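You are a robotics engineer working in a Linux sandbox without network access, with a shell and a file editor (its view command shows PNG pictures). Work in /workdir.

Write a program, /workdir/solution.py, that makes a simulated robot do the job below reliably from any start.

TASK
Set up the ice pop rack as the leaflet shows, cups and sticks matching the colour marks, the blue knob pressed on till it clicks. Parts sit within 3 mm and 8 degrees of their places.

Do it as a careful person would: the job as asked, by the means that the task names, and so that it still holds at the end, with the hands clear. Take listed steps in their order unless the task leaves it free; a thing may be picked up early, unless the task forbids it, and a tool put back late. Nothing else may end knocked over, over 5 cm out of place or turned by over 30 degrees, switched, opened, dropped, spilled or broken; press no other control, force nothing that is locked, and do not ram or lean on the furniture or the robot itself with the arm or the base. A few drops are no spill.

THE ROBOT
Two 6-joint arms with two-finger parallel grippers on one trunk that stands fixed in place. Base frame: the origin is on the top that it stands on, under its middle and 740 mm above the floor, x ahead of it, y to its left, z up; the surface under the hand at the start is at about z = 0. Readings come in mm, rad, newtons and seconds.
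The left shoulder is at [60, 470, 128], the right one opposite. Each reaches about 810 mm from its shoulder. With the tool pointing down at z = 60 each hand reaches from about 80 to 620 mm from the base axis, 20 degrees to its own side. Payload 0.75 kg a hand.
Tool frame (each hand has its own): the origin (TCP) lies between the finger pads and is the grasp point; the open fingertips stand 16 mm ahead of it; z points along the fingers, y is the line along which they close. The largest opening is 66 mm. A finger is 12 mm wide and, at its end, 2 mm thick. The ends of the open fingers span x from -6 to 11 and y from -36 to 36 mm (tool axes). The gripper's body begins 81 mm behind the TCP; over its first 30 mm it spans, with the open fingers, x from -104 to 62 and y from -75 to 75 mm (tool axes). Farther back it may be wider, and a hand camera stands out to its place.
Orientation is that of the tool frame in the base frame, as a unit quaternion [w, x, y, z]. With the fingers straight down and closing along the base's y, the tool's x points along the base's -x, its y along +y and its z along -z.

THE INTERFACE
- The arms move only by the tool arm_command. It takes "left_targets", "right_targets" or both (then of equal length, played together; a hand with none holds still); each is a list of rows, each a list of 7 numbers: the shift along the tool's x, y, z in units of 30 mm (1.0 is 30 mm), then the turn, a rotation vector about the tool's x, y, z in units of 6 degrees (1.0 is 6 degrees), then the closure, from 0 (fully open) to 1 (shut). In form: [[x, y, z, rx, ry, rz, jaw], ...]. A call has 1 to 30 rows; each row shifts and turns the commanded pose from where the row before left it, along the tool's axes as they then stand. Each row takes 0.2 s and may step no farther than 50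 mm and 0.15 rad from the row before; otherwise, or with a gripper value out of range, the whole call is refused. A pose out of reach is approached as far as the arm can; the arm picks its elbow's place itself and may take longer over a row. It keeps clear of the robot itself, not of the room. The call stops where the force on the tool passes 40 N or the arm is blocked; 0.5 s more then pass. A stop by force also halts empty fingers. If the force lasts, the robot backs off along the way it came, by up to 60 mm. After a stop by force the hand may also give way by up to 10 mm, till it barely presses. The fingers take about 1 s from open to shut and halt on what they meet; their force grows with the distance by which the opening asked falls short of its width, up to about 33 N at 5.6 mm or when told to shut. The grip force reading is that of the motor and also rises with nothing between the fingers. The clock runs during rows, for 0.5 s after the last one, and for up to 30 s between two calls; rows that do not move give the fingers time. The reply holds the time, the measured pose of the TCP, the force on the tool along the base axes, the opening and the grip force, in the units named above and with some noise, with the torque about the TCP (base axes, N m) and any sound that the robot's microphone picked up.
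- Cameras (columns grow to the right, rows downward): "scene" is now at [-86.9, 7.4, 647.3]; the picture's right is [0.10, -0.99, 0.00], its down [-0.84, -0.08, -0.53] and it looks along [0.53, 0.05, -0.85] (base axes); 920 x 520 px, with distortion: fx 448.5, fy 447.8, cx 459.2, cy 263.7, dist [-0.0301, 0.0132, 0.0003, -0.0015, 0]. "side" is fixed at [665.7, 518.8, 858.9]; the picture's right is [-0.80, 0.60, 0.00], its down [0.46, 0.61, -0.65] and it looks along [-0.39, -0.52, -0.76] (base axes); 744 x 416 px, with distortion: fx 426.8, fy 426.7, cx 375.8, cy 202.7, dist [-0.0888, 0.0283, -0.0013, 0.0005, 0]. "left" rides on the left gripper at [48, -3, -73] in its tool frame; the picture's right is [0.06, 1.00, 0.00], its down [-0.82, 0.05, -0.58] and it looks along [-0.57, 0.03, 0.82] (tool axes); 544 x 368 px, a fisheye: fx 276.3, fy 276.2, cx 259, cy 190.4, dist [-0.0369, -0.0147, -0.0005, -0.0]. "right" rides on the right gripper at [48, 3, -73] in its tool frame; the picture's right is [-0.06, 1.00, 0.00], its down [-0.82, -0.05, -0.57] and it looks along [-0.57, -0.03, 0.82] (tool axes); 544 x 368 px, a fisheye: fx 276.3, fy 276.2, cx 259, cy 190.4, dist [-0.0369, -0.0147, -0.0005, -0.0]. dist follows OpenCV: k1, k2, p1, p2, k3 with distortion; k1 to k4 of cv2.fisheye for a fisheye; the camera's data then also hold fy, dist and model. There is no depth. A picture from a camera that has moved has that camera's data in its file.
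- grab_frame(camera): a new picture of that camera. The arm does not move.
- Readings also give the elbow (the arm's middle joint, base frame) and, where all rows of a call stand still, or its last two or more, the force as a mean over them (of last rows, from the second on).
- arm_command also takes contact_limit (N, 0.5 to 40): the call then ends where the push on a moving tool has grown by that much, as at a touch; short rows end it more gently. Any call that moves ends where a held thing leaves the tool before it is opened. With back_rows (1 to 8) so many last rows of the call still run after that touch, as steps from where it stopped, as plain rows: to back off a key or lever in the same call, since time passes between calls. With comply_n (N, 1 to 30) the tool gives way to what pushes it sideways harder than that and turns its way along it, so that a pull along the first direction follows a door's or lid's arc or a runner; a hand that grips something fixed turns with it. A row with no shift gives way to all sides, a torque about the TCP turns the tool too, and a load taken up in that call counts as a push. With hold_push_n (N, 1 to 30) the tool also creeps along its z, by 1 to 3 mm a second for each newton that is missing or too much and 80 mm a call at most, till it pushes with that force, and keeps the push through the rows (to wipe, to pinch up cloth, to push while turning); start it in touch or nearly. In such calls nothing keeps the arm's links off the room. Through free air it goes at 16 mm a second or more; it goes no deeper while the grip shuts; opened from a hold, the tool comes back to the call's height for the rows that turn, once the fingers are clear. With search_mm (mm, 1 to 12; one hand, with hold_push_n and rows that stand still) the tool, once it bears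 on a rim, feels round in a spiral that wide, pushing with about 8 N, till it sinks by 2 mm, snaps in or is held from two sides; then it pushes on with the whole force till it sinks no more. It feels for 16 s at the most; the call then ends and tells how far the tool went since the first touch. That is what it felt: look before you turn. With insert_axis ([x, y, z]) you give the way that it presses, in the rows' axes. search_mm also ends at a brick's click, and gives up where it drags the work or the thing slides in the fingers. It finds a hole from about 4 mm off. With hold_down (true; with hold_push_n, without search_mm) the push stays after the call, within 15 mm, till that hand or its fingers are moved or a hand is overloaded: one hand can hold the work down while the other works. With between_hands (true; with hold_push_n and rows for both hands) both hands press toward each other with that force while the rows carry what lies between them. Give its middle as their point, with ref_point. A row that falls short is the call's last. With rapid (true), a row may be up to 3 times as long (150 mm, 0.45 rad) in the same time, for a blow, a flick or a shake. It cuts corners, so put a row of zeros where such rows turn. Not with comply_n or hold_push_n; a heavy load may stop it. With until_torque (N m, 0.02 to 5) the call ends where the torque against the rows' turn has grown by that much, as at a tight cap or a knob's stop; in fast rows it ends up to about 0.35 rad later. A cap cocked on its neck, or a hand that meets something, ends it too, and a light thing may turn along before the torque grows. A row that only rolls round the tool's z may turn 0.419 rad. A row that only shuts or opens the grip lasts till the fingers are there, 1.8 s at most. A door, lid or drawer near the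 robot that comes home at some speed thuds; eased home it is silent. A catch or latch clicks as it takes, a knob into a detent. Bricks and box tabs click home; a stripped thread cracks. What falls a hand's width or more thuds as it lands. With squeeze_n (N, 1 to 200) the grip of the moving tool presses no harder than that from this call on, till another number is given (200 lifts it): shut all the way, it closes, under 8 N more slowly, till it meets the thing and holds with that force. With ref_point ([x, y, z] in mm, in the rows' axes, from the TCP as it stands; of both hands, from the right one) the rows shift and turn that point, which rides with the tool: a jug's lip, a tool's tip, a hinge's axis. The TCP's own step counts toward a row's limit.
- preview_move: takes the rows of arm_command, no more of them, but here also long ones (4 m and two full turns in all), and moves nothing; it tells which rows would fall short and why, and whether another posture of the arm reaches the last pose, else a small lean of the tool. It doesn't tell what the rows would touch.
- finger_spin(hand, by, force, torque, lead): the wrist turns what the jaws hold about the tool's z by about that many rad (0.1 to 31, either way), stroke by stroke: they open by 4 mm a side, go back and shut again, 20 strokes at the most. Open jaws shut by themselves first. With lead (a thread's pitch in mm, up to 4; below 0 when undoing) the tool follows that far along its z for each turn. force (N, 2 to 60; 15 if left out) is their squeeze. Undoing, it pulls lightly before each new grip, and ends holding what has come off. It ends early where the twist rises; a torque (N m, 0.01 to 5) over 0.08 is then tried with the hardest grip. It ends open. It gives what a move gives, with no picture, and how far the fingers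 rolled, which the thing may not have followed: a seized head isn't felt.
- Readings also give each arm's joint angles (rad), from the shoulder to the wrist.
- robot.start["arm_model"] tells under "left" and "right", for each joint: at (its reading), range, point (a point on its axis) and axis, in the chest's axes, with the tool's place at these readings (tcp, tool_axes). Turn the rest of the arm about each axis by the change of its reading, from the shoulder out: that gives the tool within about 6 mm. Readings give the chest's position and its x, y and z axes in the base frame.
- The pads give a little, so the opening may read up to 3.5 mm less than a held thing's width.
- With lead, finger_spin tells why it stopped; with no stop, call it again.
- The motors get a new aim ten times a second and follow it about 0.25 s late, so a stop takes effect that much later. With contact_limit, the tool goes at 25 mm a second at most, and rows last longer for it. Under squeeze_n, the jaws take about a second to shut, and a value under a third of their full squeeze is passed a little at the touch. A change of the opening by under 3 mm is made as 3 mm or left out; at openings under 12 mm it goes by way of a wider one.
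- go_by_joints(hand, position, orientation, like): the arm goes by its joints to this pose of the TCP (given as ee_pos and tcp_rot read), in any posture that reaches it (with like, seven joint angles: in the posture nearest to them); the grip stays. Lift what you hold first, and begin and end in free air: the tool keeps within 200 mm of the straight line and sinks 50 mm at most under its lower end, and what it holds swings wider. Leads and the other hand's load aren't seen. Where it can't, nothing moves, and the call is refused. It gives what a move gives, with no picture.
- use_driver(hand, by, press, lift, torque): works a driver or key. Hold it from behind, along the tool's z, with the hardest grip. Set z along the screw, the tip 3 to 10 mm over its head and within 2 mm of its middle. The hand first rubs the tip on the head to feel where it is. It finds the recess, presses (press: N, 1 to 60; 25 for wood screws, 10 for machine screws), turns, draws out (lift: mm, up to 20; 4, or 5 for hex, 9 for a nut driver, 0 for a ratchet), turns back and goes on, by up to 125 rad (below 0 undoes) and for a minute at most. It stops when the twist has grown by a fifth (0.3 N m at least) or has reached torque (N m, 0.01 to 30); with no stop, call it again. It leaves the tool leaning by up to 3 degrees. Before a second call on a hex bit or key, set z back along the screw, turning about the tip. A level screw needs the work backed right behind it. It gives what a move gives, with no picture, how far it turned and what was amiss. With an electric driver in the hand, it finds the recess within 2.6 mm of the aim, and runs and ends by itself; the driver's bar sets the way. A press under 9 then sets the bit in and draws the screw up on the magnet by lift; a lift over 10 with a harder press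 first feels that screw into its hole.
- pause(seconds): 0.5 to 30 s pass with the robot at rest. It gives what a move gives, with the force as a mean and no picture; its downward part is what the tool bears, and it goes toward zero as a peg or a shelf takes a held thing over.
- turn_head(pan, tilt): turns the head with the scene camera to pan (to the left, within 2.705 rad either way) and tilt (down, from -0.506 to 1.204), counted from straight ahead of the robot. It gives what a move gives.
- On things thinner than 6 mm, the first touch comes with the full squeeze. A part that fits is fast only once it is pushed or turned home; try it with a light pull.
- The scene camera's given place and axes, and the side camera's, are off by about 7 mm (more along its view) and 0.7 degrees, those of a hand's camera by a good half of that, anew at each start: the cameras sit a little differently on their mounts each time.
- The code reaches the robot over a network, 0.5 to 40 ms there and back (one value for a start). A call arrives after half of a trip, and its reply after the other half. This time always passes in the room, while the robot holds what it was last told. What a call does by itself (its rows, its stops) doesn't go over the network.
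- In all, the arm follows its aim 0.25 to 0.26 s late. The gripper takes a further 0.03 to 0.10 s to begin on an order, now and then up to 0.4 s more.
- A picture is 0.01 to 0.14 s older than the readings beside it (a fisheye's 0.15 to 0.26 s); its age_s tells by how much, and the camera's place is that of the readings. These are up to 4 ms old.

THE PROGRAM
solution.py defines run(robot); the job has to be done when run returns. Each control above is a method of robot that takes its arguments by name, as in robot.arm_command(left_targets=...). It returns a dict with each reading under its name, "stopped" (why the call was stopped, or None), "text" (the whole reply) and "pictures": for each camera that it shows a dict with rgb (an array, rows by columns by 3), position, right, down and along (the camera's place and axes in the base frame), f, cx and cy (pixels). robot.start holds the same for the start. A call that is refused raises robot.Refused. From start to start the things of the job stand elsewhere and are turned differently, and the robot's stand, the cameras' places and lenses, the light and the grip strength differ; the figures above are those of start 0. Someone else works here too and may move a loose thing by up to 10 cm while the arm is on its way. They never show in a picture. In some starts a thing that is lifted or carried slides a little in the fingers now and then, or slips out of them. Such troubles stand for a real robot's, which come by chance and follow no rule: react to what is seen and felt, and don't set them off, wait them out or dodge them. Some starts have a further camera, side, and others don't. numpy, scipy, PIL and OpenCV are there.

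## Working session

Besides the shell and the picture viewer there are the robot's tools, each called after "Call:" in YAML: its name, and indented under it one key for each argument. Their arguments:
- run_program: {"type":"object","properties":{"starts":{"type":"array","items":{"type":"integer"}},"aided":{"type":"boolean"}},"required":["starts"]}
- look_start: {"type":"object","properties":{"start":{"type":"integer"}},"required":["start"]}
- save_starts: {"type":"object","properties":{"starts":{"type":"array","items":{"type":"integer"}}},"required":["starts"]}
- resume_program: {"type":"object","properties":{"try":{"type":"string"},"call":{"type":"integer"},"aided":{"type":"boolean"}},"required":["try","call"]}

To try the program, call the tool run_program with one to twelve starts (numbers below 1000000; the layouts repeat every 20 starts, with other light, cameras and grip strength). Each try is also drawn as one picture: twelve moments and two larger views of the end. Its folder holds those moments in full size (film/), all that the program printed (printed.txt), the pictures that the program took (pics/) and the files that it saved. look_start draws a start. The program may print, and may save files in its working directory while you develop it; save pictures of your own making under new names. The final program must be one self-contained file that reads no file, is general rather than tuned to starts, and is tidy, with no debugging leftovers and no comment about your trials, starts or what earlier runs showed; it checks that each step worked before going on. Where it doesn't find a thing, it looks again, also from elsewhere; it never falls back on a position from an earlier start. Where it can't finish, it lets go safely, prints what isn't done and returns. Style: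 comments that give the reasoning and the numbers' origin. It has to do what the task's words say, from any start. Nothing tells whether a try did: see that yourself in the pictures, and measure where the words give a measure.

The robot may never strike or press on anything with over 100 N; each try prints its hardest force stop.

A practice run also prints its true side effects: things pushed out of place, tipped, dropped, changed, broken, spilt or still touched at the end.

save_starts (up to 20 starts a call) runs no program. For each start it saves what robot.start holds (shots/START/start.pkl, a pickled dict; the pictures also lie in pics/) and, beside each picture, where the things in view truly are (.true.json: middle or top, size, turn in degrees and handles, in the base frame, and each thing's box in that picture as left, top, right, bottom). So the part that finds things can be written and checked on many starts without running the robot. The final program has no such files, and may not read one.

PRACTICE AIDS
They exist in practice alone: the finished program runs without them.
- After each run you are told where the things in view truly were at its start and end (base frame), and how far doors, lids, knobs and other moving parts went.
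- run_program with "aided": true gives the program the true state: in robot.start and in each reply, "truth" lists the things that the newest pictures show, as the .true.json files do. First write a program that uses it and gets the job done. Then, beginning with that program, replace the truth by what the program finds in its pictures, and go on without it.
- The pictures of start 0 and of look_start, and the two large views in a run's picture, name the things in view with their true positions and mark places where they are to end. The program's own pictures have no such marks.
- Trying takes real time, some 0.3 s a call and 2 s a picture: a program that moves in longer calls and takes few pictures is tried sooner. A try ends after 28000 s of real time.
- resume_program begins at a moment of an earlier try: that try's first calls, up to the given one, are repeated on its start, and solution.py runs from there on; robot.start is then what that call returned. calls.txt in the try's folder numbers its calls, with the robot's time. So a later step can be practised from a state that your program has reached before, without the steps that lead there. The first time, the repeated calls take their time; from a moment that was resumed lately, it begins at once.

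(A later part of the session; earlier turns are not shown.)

```bash
cd /workdir; cat src/50_world.py
```

```text
# ---------------------------------------------------------------- what stands where

class Unfinished(Exception):
    """The job cannot be carried on."""


class Thing:
    def __init__(self, kind, colour, T=None):
        self.kind, self.colour = kind, colour
        self.T = T            # None while it is not known, or in a hand
        self.held = False
        self.home = None      # its seat, once it has been seen to sit there

    def __str__(self):
        return f"the {self.colour} {self.kind.name}" if self.colour in POP_COLOURS else f"the {self.kind.name}"

    @property
    def middle(self):
        return apply(self.T, self.kind.hull.middle)

    @property
    def body(self):
        return self.kind.hull, self.T


# A guess is `likely` if it is a socket's pose, or one in which the thing was last seen.
Guess = collections.namedtuple("Guess", "kind T rarity likely")


def is_near(view, kind, T, pixel):
    return norm(view.pixels(T[:3, 3]) - pixel) < (kind.hull.radius + 12) * view.scale(T[:3, 3])


class World:
    def __init__(self):
        self.rack, self.leaflet = Thing(RACK, "pale"), Thing(LEAFLET, "pale")
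        self.guide, self.battens, self.knob = Thing(GUIDE, "pale"), Thing(BATTENS, "wood"), Thing(KNOB, "blue")
        self.rests = [Thing(kind, "wood") for kind in 2 * (CUP_REST, STICK_REST)]
        self.pops = [Thing(kind, colour) for kind in (CUP, STICK) for colour in 2 * POP_COLOURS]
        self.loose = self.rests + [self.guide] + self.pops + [self.knob]
        self.marks = []       # the colour of the mark at each of SLOTS
        self.setbacks = []    # poses of the tool at which the present step has failed
        self.table = None     # the table's edges, as rows of outward normal and offset

    def known(self, but=()):
        return [t for t in [self.rack, self.leaflet, self.battens] + self.loose if t.T is not None and t not in but]

    def bodies(self, but=()):
        return [t.body for t in self.known(but)]

    def inside_table(self, points):
        """How far within the table's edges points lie."""
        return -(np.asarray(points)[..., :2] @ self.table[:, :2].T + self.table[:, 2]).max(-1)

    def is_indoors(self, tool):
        """Whether a hand is well over the table from fingertips to wrist; walls stand at two of its edges."""
        return (self.inside_table(apply(tool, [(0, 0, -80), (0, 0, -HAND)])) > (110, 45)).all()

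    def bad_luck(self, tool):
        """A cost that makes the next try come from another side, where glare or a bad angle spoilt the last."""
        gaps = [gap(tool, T) for T in self.setbacks]
        count = sum(np.exp(-(far / 40) ** 2 - (turn / (20 * DEG)) ** 2) for far, turn in gaps)
        return 1.25 * count * (count + 1)

    def sockets(self, kind, but=()):
        """The holders and poses in which a part of this kind could be standing, and none is known to."""
        found = [(holder, holder.T @ pose((0, y, z))) for holder in self.known(but) if tilt(holder.T) < 10 * DEG
                 for part, y, z in SOCKETS.get(holder.kind, ()) if part is kind]
        return [(holder, T) for holder, T in found
                if not any(t.kind is kind and norm(t.T[:3, 3] - T[:3, 3]) < 15 for t in self.known(but))]

    def settled(self, thing):
        """Where a thing has to be, given what bears it. A picture may put it some mm into that, which is more
        than the fingers have to spare."""
        for _, T in self.sockets(thing.kind, [thing]):
            if norm(T[:3, 3] - thing.T[:3, 3]) < 12 and tilt(thing.T) < 7 * DEG:
                return thing.kind.nearest(T, thing.T)
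        bodies = [(thing.kind.hull, shifted(thing.T, lift * UP)) for lift in range(9)]
        bodies = [body for body in bodies if lowest([body]) > -0.5] or bodies[-1:]
        return next((body for body in bodies if clearance([body], self.bodies([thing]), 0) > -0.5), bodies[0])[1]

    # ---- the fixed things, from a picture of the whole table

    def find_table(self, view):
        mask = cv2.morphologyEx(view.table.astype(np.uint8), cv2.MORPH_OPEN, np.ones((9, 9), np.uint8))
        _, labels, stats, _ = cv2.connectedComponentsWithStats(mask)
        v, u = np.nonzero((labels > 0) & (stats[labels, 4] > 1500) & (np.indices(mask.shape) % 4 == 0).all(0))
        self.table = ConvexHull(view.on_level(np.c_[u, v], 0)[:, :2]).equations

    def find_rack(self, view):
        """Look for a row of six colour marks, two of each colour, with grey between and around them."""
        pop = cv2.GaussianBlur(sum(view.paint(c) for c in POP_COLOURS), (0, 0), 1.5)
        marks = np.array([(-34.7, y, -7) for y in SLOTS])
        around = np.array([(-34.7, 0, -7), (-34.7, 135, -7), (-34.7, -135, -7), *(marks + (0, 0, -22))])
        places = np.array(list(itertools.product(range(120, 620, 5), range(-380, 380, 5), [DECK]))).reshape(100, -1, 3)
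        tries = []
        for yaw in np.arange(-40, 41, 2.5) * DEG:
            on, off = ([sample(pop, view.pixels(places + p)) for p in ps @ rot_z(yaw).T] for ps in (marks, around))
            score = np.sum(on, 0) - np.sum(off, 0)
            tries.append((score.max(), pose(places.reshape(-1, 3)[score.argmax()], rot_z(yaw))))
        for _, T in sorted(tries, key=lambda t: -t[0])[:5]:
            found = fit(lambda d: [sight(view, RACK.shape, varied(T, d, (0, 0, 0)), view.covers)],
                        [10, 10, 8, 0.012, 0.012, 0.04], (6, 4, 3))
            T = varied(T, found.x, (0, 0, 0))
            shares = np.array([sample(view.paint(c), view.pixels(apply(T, marks))[None])[0] for c in POP_COLOURS])
            colours = [POP_COLOURS[i] for i in shares.argmax(0)]
            if found.shares[0] > 0.5 and shares.max(0).min() > 0.3 and sorted(colours) == sorted(2 * POP_COLOURS):
                self.marks = colours
                self.rack.T = pose(view.on_level(view.pixels(T[:3, 3]), DECK)[0], rot_z(heading(T[:, 0])))
                return True
        return False

    def find_leaflet(self, view):
        """The leaflet is the big pale board behind the rack."""
        hidden = grown(view.silhouette(view.covers + [self.rack.body]), 2)
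        pale = cv2.GaussianBlur(view.paint("pale"), (0, 0), 2)
        value = np.pad(((2 * pale - 1) * ~hidden).astype(np.float32)[1:-1, 1:-1], 1)
        face = np.array([(148 * h, y, 257 * h) for h in np.linspace(0.03, 0.97, 9) for y in np.linspace(-200, 200, 13)])
        places = np.array(list(itertools.product(range(60, 460, 10), range(-300, 300, 10), [-DECK])))
        places = apply(self.rack.T, places)[:, None]
        tries = []
        for yaw in np.arange(-30, 31, 5) * DEG:
            score = sample(value, view.pixels(places + face @ rot_z(yaw).T)).sum(1)
            tries.append((score.max(), pose(places[score.argmax(), 0], rot_z(yaw))))
        fits = [(fit(lambda d: [sight(view, LEAFLET.shape, varied(T, d, (0, 0, 0)), view.covers, "pale")],
                     [20, 20, 2, 0.005, 0.01, 0.1], (16, 8, 4)), T) for _, T in sorted(tries, key=lambda t: -t[0])[:3]]
        found, T = max(fits, key=lambda f: f[0].shares[0])
        if found.shares[0] > 0.35:
            self.leaflet.T = varied(T, found.x, (0, 0, 0))
        return self.leaflet.T is not None

    # ---- the loose things, from any picture

    def free_pixels(self, view, colour, but=()):
        """Where a colour would be news: over the table, off the robot, and off the known things that have it.
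        The floor's tiles are red too."""
        alike = [t.body for t in self.known(but) if t.colour == colour and t.kind is not BATTENS]
        alike += [(MARK.hull, self.rack.T @ pose((0, y, 0))) for y, c in zip(SLOTS, self.marks) if c == colour]
        taken = view.silhouette(alike)
        if self.guide.home and colour in POP_COLOURS:
            # The guide hides the cups and marks under it, and a stick may stand in front of them.
            hiding = ~grown(view.silhouette([self.guide.body]) == 0, 3)
            taken[hiding] = view.silhouette([b for b in alike if b[1][2, 3] > self.guide.T[2, 3]])[hiding]
        over_table = cv2.resize((self.inside_table(view.ground) > 25).astype(np.uint8), (view.width, view.height))
        return (over_table > 0) & ~(grown(taken, 2) | view.robot)

    def covers(self, view, but=()):
        return view.covers + [(t.kind.shape if t.kind is GUIDE else t.kind.hull, t.T) for t in self.known(but)]

    def refine(self, view, kind, T, colour, but=(), loosely=False):
        """Fit a guessed pose to the edges. Unless `loosely`, the thing is held to that level and tilt."""
        if tilt(T) < 7 * DEG and not loosely:
            T = pose(T[:3, 3], rot_z(heading(T[:, 0])))
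        middle, eye = apply(T, kind.hull.middle), view.T[:3, 3]
        sightline = unit(middle - eye)
        covers = [(s, C) for s, C in self.covers(view, but)
                  if norm(np.cross(apply(C, s.middle) - eye, sightline)) < s.radius + kind.hull.radius + 10]
        # From as far as the head a thing's height can't be told from its distance.
        spread = [8, 8, 10, 0.25, 0.25, 0.25] if loosely else [8, 8, 2.5 if view.fisheye else 0.1, 0.01, 0.01, 0.2]
        reach = int(np.clip(6 * view.scale(middle), 4, 12))

        def sights(d):
            return [sight(view, kind.shape, varied(T, d, kind.hull.middle), covers, colour)]

        found = fit(sights, spread, (reach, (reach + 3) // 2, 3))
        if view.fisheye and leans(T) and found.shares[0] < 0.7:
            # How far a part leans is no more than a guess, till it is seen from close by.
            found = max(found, search_and_fit(sights, [5, 5, 3, 0.12, 0.12, 0.12], 3000), key=lambda f: f.shares[0])
        return varied(T, found.x, kind.hull.middle), found.shares[0]

    def guesses(self, view, kind, pixel):
        """The ways in which a thing of this kind could be standing or lying so as to show at that pixel."""
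        for holder, seat in self.sockets(kind):
            # From the head, a rest's place is too unsure to tell a jammed stick from one that stands in it.
            jams = JAMMED if kind is STICK and (view.fisheye or holder.home) else []
            for T, rarity in [(seat, 0)] + [(seat @ jam, 3) for jam in jams]:
                if is_near(view, kind, T, pixel):
                    yield Guess(kind, T, rarity, True)
        tops = [t for t in self.known() if tilt(t.T) < 10 * DEG and t.kind is not LEAFLET and len(kind.lies) > 1]
        grounds = [(0.0, None)] + [(t.T[2, 3], t) for t in tops] + [(14.0, None)] * (kind is GUIDE)
        for (R, rarity), (level, ground) in itertools.product(kind.lies, grounds):
            height = apply(kind.resting(R, (0, 0), level), kind.hull.middle)[2]
            point = view.on_level(pixel, height)[0]
            xy, ahead = point[:2], (point - view.T[:3, 3]) @ view.rays(pixel)[0]
            if ground and (np.abs(apply(inv(ground.T), point)[:2]) > ground.kind.hull.half[:2] + 10).any():
                continue
            if ahead > 70 and self.inside_table(xy) > 0:
                span = 2 * np.pi / kind.spins if abs(R[2, 2]) > 0.999 else 2 * np.pi
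                for yaw in np.arange(0, span - 0.01, (7.5 if kind.hull.radius > 100 else 15) * DEG if span > 1 else 1):
                    yield Guess(kind, kind.resting(rot_z(yaw) @ R, xy, level), rarity + bool(ground), False)

    def explain(self, view, colour, kinds, free, pixel, hints):
        """The kind and pose that best explain the colour round a pixel, or None."""
        guesses = [g for kind in kinds for g in self.guesses(view, kind, pixel)]
        guesses += [g for g in hints if g.kind in kinds and is_near(view, g.kind, g.T, pixel)]
        if not guesses:
            return None
        radius = max(g.kind.hull.radius * view.scale(g.T[:3, 3]) for g in guesses[::7])
        patch = Patch(view, colour, free, pixel, 1.5 * radius + 4, self.covers(view))
        slid = []
        for g in guesses:
            gain, T = patch.slide(g.kind.hull, g.T, 8 * view.scale(g.T[:3, 3]) if g.likely else 0.7 * radius)
            slid.append((gain, g._replace(T=T)))
        shortlist, taken = [], collections.Counter()
        for _, g in sorted(slid, key=lambda s: -s[0]):
            group = g.kind, g.likely, round(g.T[2, 3]), round(g.T[2, 2], 2)
            taken[group] += 1
            if taken[group] <= 3 and (g.likely or clearance([(g.kind.hull, g.T)], self.bodies(), 0) > -9):
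                shortlist.append(g)

        def best(some, count):
            return sorted(some, key=lambda g: -patch.match(g.kind.hull, g.T).gain * (1 - 0.04 * g.rarity))[:count]

        # Sliding misleads where most of a part is sunk in a holder, so the likely guesses get a try as they are.
        results = []
        for g in best(shortlist, 5) + best([g for g in guesses if g.likely], 2):
            T, share = self.refine(view, g.kind, g.T, colour, loosely=view.fisheye and g.rarity > 1 or leans(g.T))
            results.append((patch.match(g.kind.hull, T), share, g._replace(T=T)))
        most = max((m.shown * m.quality for m, _, _ in results), default=0) + 1
        results = [(m.gain / most + 0.7 * share - 0.04 * g.rarity, g) for m, share, g in results
                   if m.quality > min(0.6, 1.2 - share) and m.shown > np.clip(0.2 * m.whole, 25, 5000) and share > 0.25]
        return max(results, key=lambda r: r[0])[1] if results else None

    def search(self, view, colour, reach, hints):
        """Look for the missing things of one colour, no farther than `reach` from the camera."""
        tried = np.zeros((view.height, view.width), bool)
        for _ in range(16):
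            missing = [t for t in self.loose if t.colour == colour and t.T is None and not t.held]
            if not missing:
                return
            free = self.free_pixels(view, colour)
            news = ((view.paint(colour) > 0.5) & free & ~tried).astype(np.uint8)
            count, labels, stats, centres = cv2.connectedComponentsWithStats(cv2.erode(news, np.ones((2, 2), np.uint8)))
            spots = [i for i in range(1, count) if stats[i, 4] > 15 and self.may_hold_a_thing(view, centres[i], reach)]
            if not spots:
                return
            spot = max(spots, key=lambda i: stats[i, 4])
            found = self.explain(view, colour, {t.kind: t for t in missing}, free, centres[spot], hints)
            if found:
                next(t for t in missing if t.kind is found.kind).T = found.T
            else:
                tried |= grown(labels == spot, 2)

    def may_hold_a_thing(self, view, pixel, reach):
        """Whether a ray gets down to the parts' height over the table within reach, without meeting the leaflet first."""
        eye, back = view.T[:3, 3], inv(self.leaflet.T)
        points = eye + np.arange(40, min(reach, 1500), 20)[:, None] * view.rays(pixel)
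        points = points[(points[:, 2] > 0) & (points[:, 2] < 110) & (self.inside_table(points) > 0)]
        return len(points) > 0 and not LEAFLET.hull.hides(apply(back, eye), apply(back, points)).all()

    def recheck(self, view, thing):
        """Follow a known thing by up to a centimetre; forget it where the picture shows that it is gone."""
        hull, scale, pixel = thing.kind.hull, view.scale(thing.middle), view.pixels(thing.middle)
        if not view.shows(pixel) or apply(inv(view.T), thing.middle)[2] < 20:
            return
        patch = Patch(view, thing.colour, self.free_pixels(view, thing.colour, [thing]), pixel,
                      (hull.radius + 14) * scale + 4, self.covers(view, [thing]))
        before = patch.match(hull, thing.T)
        if before.shown < max(25, 0.3 * before.whole):
            return
        if thing.home:
            if before.quality < 0.55:
                thing.T = thing.home = None
            return
        loosely = view.fisheye and 0.4 < thing.T[2, 2] < 0.995
        T, share = max((self.refine(view, thing.kind, T, thing.colour, [thing], loosely)
                        for T in (thing.T, patch.slide(hull, thing.T, 10 * scale)[1])), key=lambda f: f[1])
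        # Edges that fit well make up for a colour that shade or glare has spoilt.
        after, least = patch.match(hull, T), np.clip(1 - share, 0.4, 0.55)
        if max(before.quality, after.quality) < least:
            thing.T = None
        elif after.quality > max(before.quality - 0.05, least):
            thing.T = T

    def update(self, view, reach=np.inf, hints=()):
        """Bring the loose things within `reach` of the camera up to date. Whether parts are still in their seats
        is left to the head: from close by, a few mm of the arm's own error would look like a part out of place."""
        for colour in ("wood", "pale") + POP_COLOURS + ("blue",):
            before = {t: t.T for t in self.loose if t.colour == colour and t.T is not None}
            for thing in before:
                if norm(thing.middle - view.T[:3, 3]) < reach and not (thing.home and (view.fisheye or thing is self.guide)):
                    self.recheck(view, thing)
            self.search(view, colour, reach, hints)
            # Glare can blind a hand's camera to a thing, which is then in the way all the same.
            for thing, T in before.items():
                if view.fisheye and thing.T is None:
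                    thing.T = T
        guide = self.guide.T
        if guide is not None and abs(guide[2, 3] - 22) < 6 and tilt(guide) < 5 * DEG:
            self.battens.T = pose((*guide[:2, 3], 14), rot_z(heading(guide[:, 0])))

    def seek(self, view, thing):
        """Find a thing afresh from close by. Someone may have moved it, and from afar it may have been mistaken."""
        hint = Guess(thing.kind, thing.T, 0 if tilt(thing.T) < 7 * DEG else 1.5, True)
        thing.T = None
        self.update(view, 260, [hint])
```

```bash
cd /workdir; cat src/60_arm.py
```

```text
# ---------------------------------------------------------------- moving a soft arm

STIFFNESS = np.array([60, 200, 500, 40, 150, 10])   # of the joints in N m a radian, from pushes at several reaches


class Slipped(Exception):
    """The part has left the fingers."""


def jacobian(hand, q, point):
    """Shift of a point of the tool and turn of the tool, in the base axes, for a radian at each joint."""
    T = tool_at(hand, q)
    return np.column_stack([miss(T, tool_at(hand, q + d), point) / 1e-5 for d in 1e-5 * np.eye(6)])


def miss(T, goal, point):
    return np.r_[apply(goal, point) - apply(T, point), Rotation.from_matrix(goal[:3, :3] @ T[:3, :3].T).as_rotvec()]


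class Lag:
    """How far each joint's aim has to lead the joint, which friction and the arm's weight hold back.

    The lead is weights . (1, load, way, way * |load|), with way = +-1 as the joint turns. It differs from
    start to start, so a Kalman filter learns the weights; it begins with those of test moves, in mrad."""
    WEIGHTS = [(0, 0, 2, 0), (8, -22, 5, 12), (3, -8, 7, 0), (0, 0, 4, 0), (0, 0, 5, 0), (0, 0, 3.5, 0)]
    SPREADS = [(3, 1, 1, 1), (12, 25, 3, 4), (8, 20, 3, 3), (3, 20, 2, 3), (4, 30, 2, 5), (3, 1, 2, 1)]
    SCATTER = np.array([1.0, 1.5, 2.0, 3.0, 3.0, 3.0]) / 1000   # of where a joint comes to rest

    def __init__(self, hand):
        self.hand = hand
        self.weights = np.array(self.WEIGHTS) / 1000
        self.spread = np.array([np.diag(np.square(s)) for s in np.array(self.SPREADS) / 1000])

    def terms(self, q, way):
        load = -jacobian(self.hand, q, (0, 0, -100))[2] / 500
        return np.c_[np.ones(6), load, way, way * np.abs(load)]

    def lead(self, q, way):
        return (self.weights * self.terms(q, way)).sum(1)

    def learn(self, q, way, lead):
        for j, terms in enumerate(self.terms(q, way)):
            if way[j]:
                self.spread[j] += np.diag([0.7, 0, 0.4, 0]) ** 2 * self.SCATTER[j] ** 2
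                gain = self.spread[j] @ terms / (terms @ self.spread[j] @ terms + self.SCATTER[j] ** 2)
                self.weights[j] += gain * np.clip(lead[j] - self.weights[j] @ terms, -0.03, 0.03)
                self.spread[j] -= np.outer(gain, terms @ self.spread[j])


class Arm:
    """One arm. `angles` are as read, `q` and `tool` as they truly are, and `aim` is what the motors were told."""

    def __init__(self, robot, hand):
        self.robot, self.hand = robot, hand
        self.offsets, self.mount, self.lag = np.zeros(6), camera_mount(hand), Lag(hand)
        self.jaw = 0.0
        self.load = self.grip = None   # the thing in the fingers, and its pose in the tool's frame
        self.width = 0.0               # the opening with which it was taken
        self.drift = np.zeros(3)       # how far off its place this hand's camera has lately seen the rack
        self.clicked = False
        self.read(robot.start)
        self.aim, self.adrift = self.angles, True

    def read(self, reply):
        self.reply = reply
        self.angles, self.opening = joints_read(self.hand, reply), reply[self.hand + "_width"]
        self.lift = reply[self.hand + "_contact_force"][2]
        self.clicked |= any(word in str(reply.get("heard")) for word in ("snap", "click"))

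    @property
    def q(self):
        return self.angles + self.offsets

    @property
    def tool(self):
        return tool_at(self.hand, self.q)

    def bodies(self, q=None, opening=None):
        q = self.q if q is None else q
        own = arm_bodies(self.hand, q, self.opening if opening is None else opening)
        return own + ([(self.load.kind.hull, own[0][1] @ self.grip)] if self.load else [])

    def send(self, aims, **options):
        """Give the motors these aims, a row for each, or more where one would be too long.
        Gives whether the rows ran to their end."""
        chain = [self.aim]
        for aim in aims:
            far, turn = gap(tool_at(self.hand, chain[-1]), tool_at(self.hand, aim))
            chain += list(np.linspace(chain[-1], aim, 2 + int(max(far / 45, turn / 0.135)))[1:])
        poses = [tool_at(self.hand, aim) for aim in chain]
        rows = [[*(as_nudge(inv(a) @ b) / np.repeat([30, 6 * DEG], 3)).tolist(), self.jaw] for a, b in zip(poses, poses[1:])]
        for first in range(0, len(rows), 30):
            self.read(self.robot.arm_command(**{self.hand + "_targets": rows[first:first + 30]}, **options))
            stopped = self.reply["stopped"] or "out of reach" in self.reply["text"]
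            self.aim = chain[min(first + 30, len(rows))]
            if stopped:
                note("stop", stopped)  #D
                self.aim, self.adrift = self.angles, True
            if self.load and self.opening < self.width - 6:
                raise Slipped
            if stopped:
                return False
        return True

    def anchor(self):
        """Rows are steps from the last aim, which a stop leaves unsure; this gives the arm an outright one."""
        if self.adrift:
            T = tool_at(self.hand, self.aim)
            turn = np.roll(Rotation.from_matrix(T[:3, :3]).as_quat(), 1)
            with contextlib.suppress(self.robot.Refused):
                self.read(self.robot.go_by_joints(hand=self.hand, position=T[:3, 3].tolist(), orientation=turn.tolist(),
                                                  like=list(self.reply[self.hand + "_joint angles"])))
                self.adrift = False

    def aim_for(self, q, way, held):
        """The aim that takes each joint to q going that way. One with no way keeps its aim, and its friction holds it."""
        return np.where(way != 0, q - self.offsets + self.lag.lead(q, way), held)

    def follow(self, path):
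        """Take the joints through a list of true angles."""
        self.anchor()
        path = np.vstack([self.q, path])
        ways = np.sign(np.diff(path, axis=0)) * (np.abs(path - path[0]).max(0) > Lag.SCATTER / 3)
        aims = [self.aim]
        for q, way in zip(path, [ways[0], *ways]):
            aims.append(self.aim_for(q, way, aims[-1]))
        done = self.send(aims[1:] + aims[-1:])
        if done:
            self.lag.learn(self.q, ways[-1], self.aim - self.angles)
        return done

    def glide(self, T, stride=15.0):
        """Move the tool straight to T, by `stride` mm a row, unless a joint would meet its end or whip round."""
        far, turn = gap(self.tool, T)
        shares = np.linspace(0, 1, 2 + int(max(far / stride, turn / 0.06)))[1:]
        path = [joints_for(self.hand, between(self.tool, T, s)) for s in shares]
        return min(map(leeway, path)) > -0.04 and np.abs(np.diff([self.q, *path], axis=0)).max() < 0.35 and self.follow(path)

    def feel(self, T, stride, push=7.0):
        """Move the tool straight down to T, `stride` mm a call, till something holds it back. Gives whether it got there."""
        start, far = self.tool, gap(self.tool, T)[0]
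        way = unit(T[:3, 3] - start[:3, 3])
        return self.grope(lambda s: joints_for(self.hand, shifted(between(start, T, min(s / far, 1)), max(s - far, 0) * way)),
                          way, far, stride, push)

    def dip(self, by):
        """Like feel, but by the shoulder alone, and with the first 9 mm in one go. Friction keeps the other joints
        where they are, so the tool strays by half a mm, not by three; and its arc is nearly upright, since the work
        lies about as high as the shoulder."""
        start = self.q
        return self.grope(lambda s: swung(self.hand, start, -s), -UP, by, 4, 7, along=5)

    def grope(self, track, way, far, stride, push, along=0.0):
        """Follow track(mm) -> angles till the tool has gone `far` along `way`, or bears `push` N more, trails or strays.
        The robot's own stop at a touch is of no use here: each joint that turns round changes the force read by
        up to 25 N. Only its upward part stays steady on the way down, at 4 to 10 N."""
        self.anchor()
        start, q, got, calm = self.tool[:3, 3], self.q, 0.0, 10.0
        # A joint that is to stay is aimed at the middle of its friction's band, where it is safest from jolts.
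        held = self.angles + self.lag.lead(q, np.zeros(6))
        while got < far - 0.5:
            along += np.clip(far - got, 1, stride)
            goal = track(along)
            ways = np.sign(goal - q) * (np.abs(goal - q) > Lag.SCATTER / 5)
            if not self.send([self.aim_for(q + share * (goal - q), ways, held) for share in (0.3, 0.7, 1)]):
                return False
            q, held = np.where(ways != 0, goal, q), self.aim
            got, calm = (self.tool[:3, 3] - start) @ way, min(calm, max(self.lift, 4))
            note("feel", along, got, far, self.tool[:3, 3] - start, self.reply[self.hand + "_contact_force"])  #D
            if along > got + 9 or self.lift > calm + push or norm(self.tool[:3, 3] - start - got * way) > 15:
                break
        return got >= far - 0.5

    def trim(self, T, point, tolerance, tries=4):
        """Bring a point of the tool and the tool's turn to T, within tolerances along and about the base axes.
        Each joint that moves adds its own scatter, so only those move that are worth it."""
        for _ in range(tries):
            error = miss(self.tool, T, point) / tolerance
            if np.abs(error).max() < 1:
                return True
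            J = jacobian(self.hand, self.q, point) / np.array(tolerance)[:, None]
            options = []
            for used in itertools.product((0, 1), repeat=6):
                step = np.linalg.lstsq(J * used, error, rcond=None)[0] * used
                options.append((norm(J @ step - error) ** 2 + norm(J * used * Lag.SCATTER) ** 2 / 2, step))
            step = min(options, key=lambda o: o[0])[1]
            if not step.any() or leeway(self.q + step) < -0.04 or not self.follow([self.q + step]):
                break
        return np.abs(miss(self.tool, T, point) / tolerance).max() < 1

    def bend(self, q):
        """How far the aims have to lead for the fingertips to push down by a newton. Each joint is a spring of its own,
        so an aim that is merely lower would push outward nearly as hard as down."""
        return -jacobian(self.hand, q, PAD)[2] / 1000 / STIFFNESS

    def wipe(self, by, force):
        """Move the fingertips sideways while they push down."""
        path = [joints_for(self.hand, shifted(self.tool, s * by)) for s in np.linspace(0, 1, 2 + int(norm(by) / 6))]
        ways = np.sign(np.gradient(path, axis=0))
        self.send([self.aim_for(q, way, self.aim) + force * self.bend(q) for q, way in zip(path, ways)])

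    def press(self, limit):
        """Push straight down till something clicks or the force read passes `limit`, and ease off again."""
        aim, bend = self.aim, self.bend(self.q)
        for force in range(8, 70, 4):
            if self.clicked or self.lift > limit:
                break
            if not self.send([aim + force * bend]):
                return
            note("press", force, self.tool[:3, 3], self.reply[self.hand + "_contact_force"], self.reply[self.hand + "_torque"], (self.aim - self.angles) * 1000)  #D
        self.send([aim])

    def set_jaws(self, opening):
        self.jaw = float(1 - min(opening, WIDEST) / WIDEST)
        self.send([self.aim])
```

```bash
cd /workdir; cat src/70_plan.py
```

```text
# ---------------------------------------------------------------- choosing grasps and ways

# `tool` is the tool's pose in the part's frame. `lean` turns it about the line along which the fingers close,
# from straight above the part; where it is positive the hand camera is underneath.
Grasp = collections.namedtuple("Grasp", "tool width opening lean cost")


def grasps(kind, holds):
    """Each hold is (closing axis, width, z of the faces' middle, how far the tips pass that, cost)."""
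    found = []
    for (axis, width, z, depth, cost), lean in itertools.product(holds, range(-170, 181, 10)):
        closing = np.eye(3)[axis]
        R = np.column_stack([np.cross(closing, -UP), closing, -UP]) @ rot_y(-lean * DEG)
        tool = pose(z * UP + depth * R[:, 2] - R @ PAD, R)
        if clearance([(PALM, tool)], [(kind.hull, np.eye(4))]) > 0:
            found.append(Grasp(tool, width, min(width + 14, WIDEST), lean * DEG, cost))
    return found


# The tips stop short of a flange's or a handle's lower edge, since that comes to lie on the rack.
GRASPS = {CUP: grasps(CUP, [(0, 52, -5.5, 3, 0), (1, 32, -5.5, 3, 0.8), (0, 42, -52, 2, 2), (1, 22, -52, 2, 2)]),
          STICK: grasps(STICK, [(0, 24, -14, 6, 0), (0, 24, -14, 3, 0.5), (0, 24, -14, 0, 1.5), (1, 12, -12, 4, 1.5),
                                (0, 10.8, -45, 3, 3), (0, 10.8, -70, 3, 3.5)]),
          KNOB: grasps(KNOB, [(0, 26, -5.7, 6, 0), (0, 26, -5.7, 2, 1), (0, 17, -19, 2, 2)]),
          GUIDE: grasps(GUIDE, [(0, 56, -4, 7, 0), (0, 56, -4, 2.5, 1)])}
STANDOFF = 55.0   # from here the hand camera sees a part whole, between the open fingers
PARKED = np.array([0.0, -0.57, 2.09, 0.0, 1.62, 0.0])   # folded over its foot, out of the scene camera's way

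# One carry: the poses of the tool as it takes the part, and of the part as it is let go.
Carry = collections.namedtuple("Carry", "arm grasp tool place end cost")


def tool_pose(at, camera_side, lean):
    """The tool pointing down with its camera toward a heading, and leaning that way."""
    return pose(at, rot_z(camera_side) @ rot_x(np.pi) @ rot_y(-lean))


def backed_off(tool, by):
    return tool @ pose((0, 0, -by))


def awkwardness(hand, tool, rise):
    """What it costs to work at a pose, coming along the fingers or from `rise` above; infinite out of reach.
    Near a straight elbow half a mm takes 20 mrad at the joints, and the arm gets jerky."""
    lean = np.arccos(np.clip(-tool[2, 2], -1, 1))
    if lean > 65 * DEG or abs(tool[2, 1]) > 0.6:
        return np.inf
    q = joints_for(hand, tool)
    room, elbow = leeway(q), q[2]
    for other in (backed_off(tool, STANDOFF), shifted(tool, rise * UP)):
        there = joints_for(hand, other)
        room, elbow = min(room, leeway(there)), min(elbow, there[2])
        if room < 0.06 or np.abs(there - q).max() > 1.2:
            return np.inf
    return ((lean / (40 * DEG)) ** 4 + 2 * max(0.3 - room, 0) + 12 * max(0.9 - elbow, 0) ** 2
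            + 0.1 * abs(q[5]) + 0.2 * abs(q[3]))


class Place:
    """A pose in which a part stands or could be put down, and what each grasp costs there."""

    def __init__(self, world, thing, T, holder=None, penalty=0.0):
        self.world, self.kind, self.T, self.holder, self.penalty = world, thing.kind, T, holder, penalty
        self.others = world.bodies([thing]) + [(STAND, np.eye(4))]
        # `rise` is the lift that takes the part 10 mm clear of all that is under and beside it.
        # A stick that stands has its blade in a slot, whether that has been seen or not.
        beside, least = world.bodies([thing, world.leaflet]), 66 if thing.kind is STICK and tilt(T) < 7 * DEG else 30
        self.rise = next((h for h in range(least, 140, 4) if clearance([(self.kind.hull, shifted(T, h * UP))], beside, 10) >= 10), 140)
        self.reached, self.cleared = {}, {}

    def reachable(self, arm):
        """{index of a grasp: [(cost, the part's pose)]} by reach and lean alone."""
        if arm not in self.reached:
            self.reached[arm] = found = {}
            for (i, grasp), T in itertools.product(enumerate(GRASPS[self.kind]), self.kind.alike(self.T)):
                tool = T @ grasp.tool
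                cost = awkwardness(arm.hand, tool, self.rise)
                if cost < np.inf and self.world.is_indoors(tool):
                    if self.holder and self.kind in LEAN_COSTS:
                        cost += np.interp(grasp.lean / DEG, *LEAN_COSTS[self.kind])
                    found.setdefault(i, []).append((cost + self.world.bad_luck(tool), T))
        return self.reached[arm]

    def cost(self, arm, i):
        """(cost, the part's pose) of grasp i with clearances counted in; the cost is infinite where it collides."""
        if (arm, i) not in self.cleared:
            grasp, best = GRASPS[self.kind][i], (np.inf, None)
            for cost, T in sorted(self.reachable(arm).get(i, ()), key=lambda c: c[0]):
                if cost < best[0]:
                    room = room_for(arm, T @ grasp.tool, grasp.opening, self.others)
                    best = min(best, (cost + 0.25 * max(7 - room, 0) if room > 0.5 else np.inf, T), key=lambda c: c[0])
            self.cleared[arm, i] = best
        return self.cleared[arm, i]


def room_for(arm, tool, opening, others):
    """The least clearance of the open hand at a pose and on its way there. The table's level is known
    three times as well as the places of things."""
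    room = 7.0
    for back in (0, 20, STANDOFF):
        bodies = arm_bodies(arm.hand, joints_for(arm.hand, backed_off(tool, back)), opening)
        room = min(room, max(lowest(bodies[:3]) * np.array([1, 3])), arm_clearance(bodies, others, 7))
        if room < 0:
            break
    return room


def best_carry(arms, start, end):
    """The cheapest way to take a part from one place to another in one grip, or None."""
    if not arms:
        return None
    options = []
    for arm in arms:
        here, there = start.reachable(arm), end.reachable(arm)
        options += [(GRASPS[start.kind][i].cost + min(c for c, _ in here[i]) + min(c for c, _ in there[i]), arm, i)
                    for i in here if i in there]
    best = None
    for bound, arm, i in sorted(options, key=lambda o: o[0]):
        if best and bound >= best.cost:
            break
        grasp, (take, T) = GRASPS[start.kind][i], start.cost(arm, i)
        if take < np.inf:
            put, at = end.cost(arm, i)
            if put < np.inf and (not best or grasp.cost + take + put < best.cost):
                best = Carry(arm, grasp, T @ grasp.tool, end, at, grasp.cost + take + put)
    return best


def openness(world, thing, points):
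    """How far points on the table are from everything but that thing, and their worth as places for it:
    that room up to 90 mm, less what they lie beyond the easy reach of either arm."""
    points = np.c_[points[:, :2], np.full(len(points), 40)]
    room = np.minimum(world.inside_table(points) - 60, STAND.distance(points) - 30)
    for shape, T in world.bodies([thing]):
        edges = ConvexHull(apply(T, shape.corners)[:, :2]).equations
        room = np.minimum(room, (points[:, :2] @ edges[:, :2].T + edges[:, 2]).max(1))
    reach = np.max([norm(points - shoulder(hand), axis=1) for hand in SIDES], 0)
    return room, np.minimum(room, 90) - 0.5 * np.maximum(reach - 540, 0)


def free_spots(world, thing, count=5):
    grid = np.array(list(itertools.product(range(90, 520, 20), range(-400, 401, 20))))
    room, worth = openness(world, thing, grid)
    worth[room < thing.kind.hull.half[:2].max() + 22] = -np.inf
    spots = []
    while len(spots) < count and worth.max() > -np.inf:
        spots.append(grid[worth.argmax()])
        worth[norm(grid - spots[-1], axis=1) < 70] = -np.inf
    return spots


def stopovers(world, thing, lying):
    """Places where a part can be put down to be taken anew: standing ones, or lying ones too."""
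    kind, places = thing.kind, []
    if kind is STICK:
        # A stick stands only in a slot, and one in a slot of its own colour would be a step out of turn.
        for holder, T in world.sockets(STICK, [thing]):
            y = apply(inv(world.rack.T), T[:3, 3])[1]
            if holder is not world.guide or world.marks[np.abs(np.array(SLOTS) - y).argmin()] != thing.colour:
                places.append(Place(world, thing, T, holder, 1.5))
    for R, rarity in kind.lies if lying else kind.lies[:1]:
        upright = R[2, 2] > 0.999
        if upright or lying and abs(R[2, 2]) < 0.35:
            span = 2 * np.pi / kind.spins if upright else 2 * np.pi
            for xy, yaw in itertools.product(free_spots(world, thing), np.arange(0, span - 0.01, 30 * DEG)):
                places.append(Place(world, thing, kind.resting(rot_z(yaw) @ R, xy), None, 1 + rarity))
    return places


def best_route(world, arms, thing, goal):
    """The carries that take a part to the goal at least cost, by way of up to two stopovers; or None."""
    def total(route):
        return sum(c.cost + c.place.penalty + 2 for c in route)

    start = Place(world, thing, world.settled(thing))
    direct = best_carry(arms, start, goal)
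    routes = [[direct]] if direct else []
    for lying in (False, True):
        if routes and min(map(total, routes)) < (12 if lying else 5.5):
            break
        places = stopovers(world, thing, lying)
        lasts = {p: best_carry(arms, p, goal) for p in places}
        lasts = sorted(((c.cost, p, c) for p, c in lasts.items() if c), key=lambda l: l[0])
        routes += [[first, last] for _, p, last in lasts[:16] if (first := best_carry(arms, start, p))]
        if lying and min(map(total, routes), default=np.inf) > 16:
            firsts = sorted((c for p in places if (c := best_carry(arms, start, p))), key=lambda c: c.cost)
            routes += [[first, second, last] for first in firsts[:12] for _, p, last in lasts[:10]
                       if (second := best_carry(arms, first.place, p))]
    return min(routes, key=total, default=None)


def top_of(kind, T):
    """The highest point of a part over the middle of its flange, handle or cap."""
    above = apply(T, kind.hull.pieces[0].mean(0)) + 200 * UP
    return above - UP * kind.hull.ray_entry(apply(inv(T), above), -T[2:3, :3]).min()


def best_drag(world, arms, thing):
    """The arm, the tool's pose and the shift that draw a part farthest into the open; or None."""
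    T, others = world.settled(thing), world.bodies([thing]) + [(STAND, np.eye(4))]
    hull, tips = thing.kind.hull, top_of(thing.kind, T)
    least = min(clearance([(hull, shifted(T, 2 * UP))], others, 5), 5) - 1.5
    shifts = []
    for angle in np.arange(0, 360, 15) * DEG:
        steps = (far * rot_z(angle)[:, 0] for far in range(15, 181, 15))
        shifts += list(itertools.takewhile(lambda by: clearance([(hull, shifted(T, by + 2 * UP))], others, 5) > least, steps))[1:]
    tools = [shifted(tool := tool_pose(tips, side * DEG, lean * DEG), -tool[:3, :3] @ PAD)
             for side, lean in itertools.product(range(0, 360, 15), range(-45, 46, 15))]

    def cost(arm, tool):
        cost = awkwardness(arm.hand, tool, 30) + world.bad_luck(tool)
        return cost if cost < np.inf and world.is_indoors(tool) and room_for(arm, tool, 0, others) > 3 else np.inf

    starts = sorted(((cost(arm, tool), arm, tool) for arm in arms for tool in tools), key=lambda s: s[0])
    starts = [s for s in starts[:25] if s[0] < np.inf]
    for by in sorted(shifts, key=lambda by: 0.1 * norm(by) - openness(world, thing, (tips + by)[None])[1][0]):
        for _, arm, tool in starts:
            if all(cost(arm, shifted(tool, share * by)) < np.inf for share in (1, 0.66, 0.33)):
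                return arm, tool, by
    return None


def raised(hand, q, by):
    """The angles that lift the tool straight up as far as the arm can, and by the shoulder alone for the rest."""
    tool = tool_at(hand, q)
    for lift in range(by, 0, -20):
        there = joints_for(hand, shifted(tool, lift * UP))
        if leeway(there) > 0 and np.abs(there - q).max() < 1:
            q, by = there, by - lift
            break
    return swung(hand, q, by)


def way_between(arm, goal, opening, others):
    """Joint angles, a row apart, that take the arm to the goal clear of everything; or None."""
    def state(q):
        bodies = arm.bodies(q, opening)
        return bodies[0][1][:3, 3], arm_clearance(bodies, others, 25), lowest(bodies[:3] + bodies[5:])

    def is_clear(q, margin, height):
        # Near its ends the way may be as tight and as low as they are.
        at, room, low = state(q)
        return (room > min(margin, *(r + 0.006 * margin * norm(at - p) for p, r, _ in ends)) - 3
                and low > min(height, *(z + 0.7 * norm((at - p)[:2]) for p, _, z in ends)) - 8)

    def rows(a, b):
        far, turn = gap(tool_at(arm.hand, a), tool_at(arm.hand, b))
        count = 1 + int(max(far / 32, turn / 0.11, np.abs(b - a).max() / 0.11))
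        return list(np.linspace(a, b, count + 1)[1:])

    start = arm.q
    ends = state(start), state(goal)
    folded = np.r_[(start[0] + goal[0]) / 2, PARKED[1:5], (start[5] + goal[5]) / 2]
    vias = [], [folded], [raised(arm.hand, folded, 100)]
    heights = sorted(itertools.product((0, 50, 100, 170), repeat=2), key=sum)
    # A good way keeps 25 mm off what is known, and 110 mm up, over any part that someone may have moved.
    for (margin, height), via, (up, down) in itertools.product(((25, 110), (12, 40)), vias, heights):
        corners = ([start] + [raised(arm.hand, start, up)] * (up > 0) + via
                   + [raised(arm.hand, goal, down)] * (down > 0) + [goal])
        path = [q for a, b in zip(corners, corners[1:]) for q in rows(a, b)]
        if all(is_clear(q, margin, height) for q in path[2::3] + path[::3] + path[1::3]):
            # The last row is cut up so that the arm eases in.
            before = ([start] + path)[-2]
            return path[:-1] + [before + share * (goal - before) for share in (0.6, 0.9, 1)]
    return None
```

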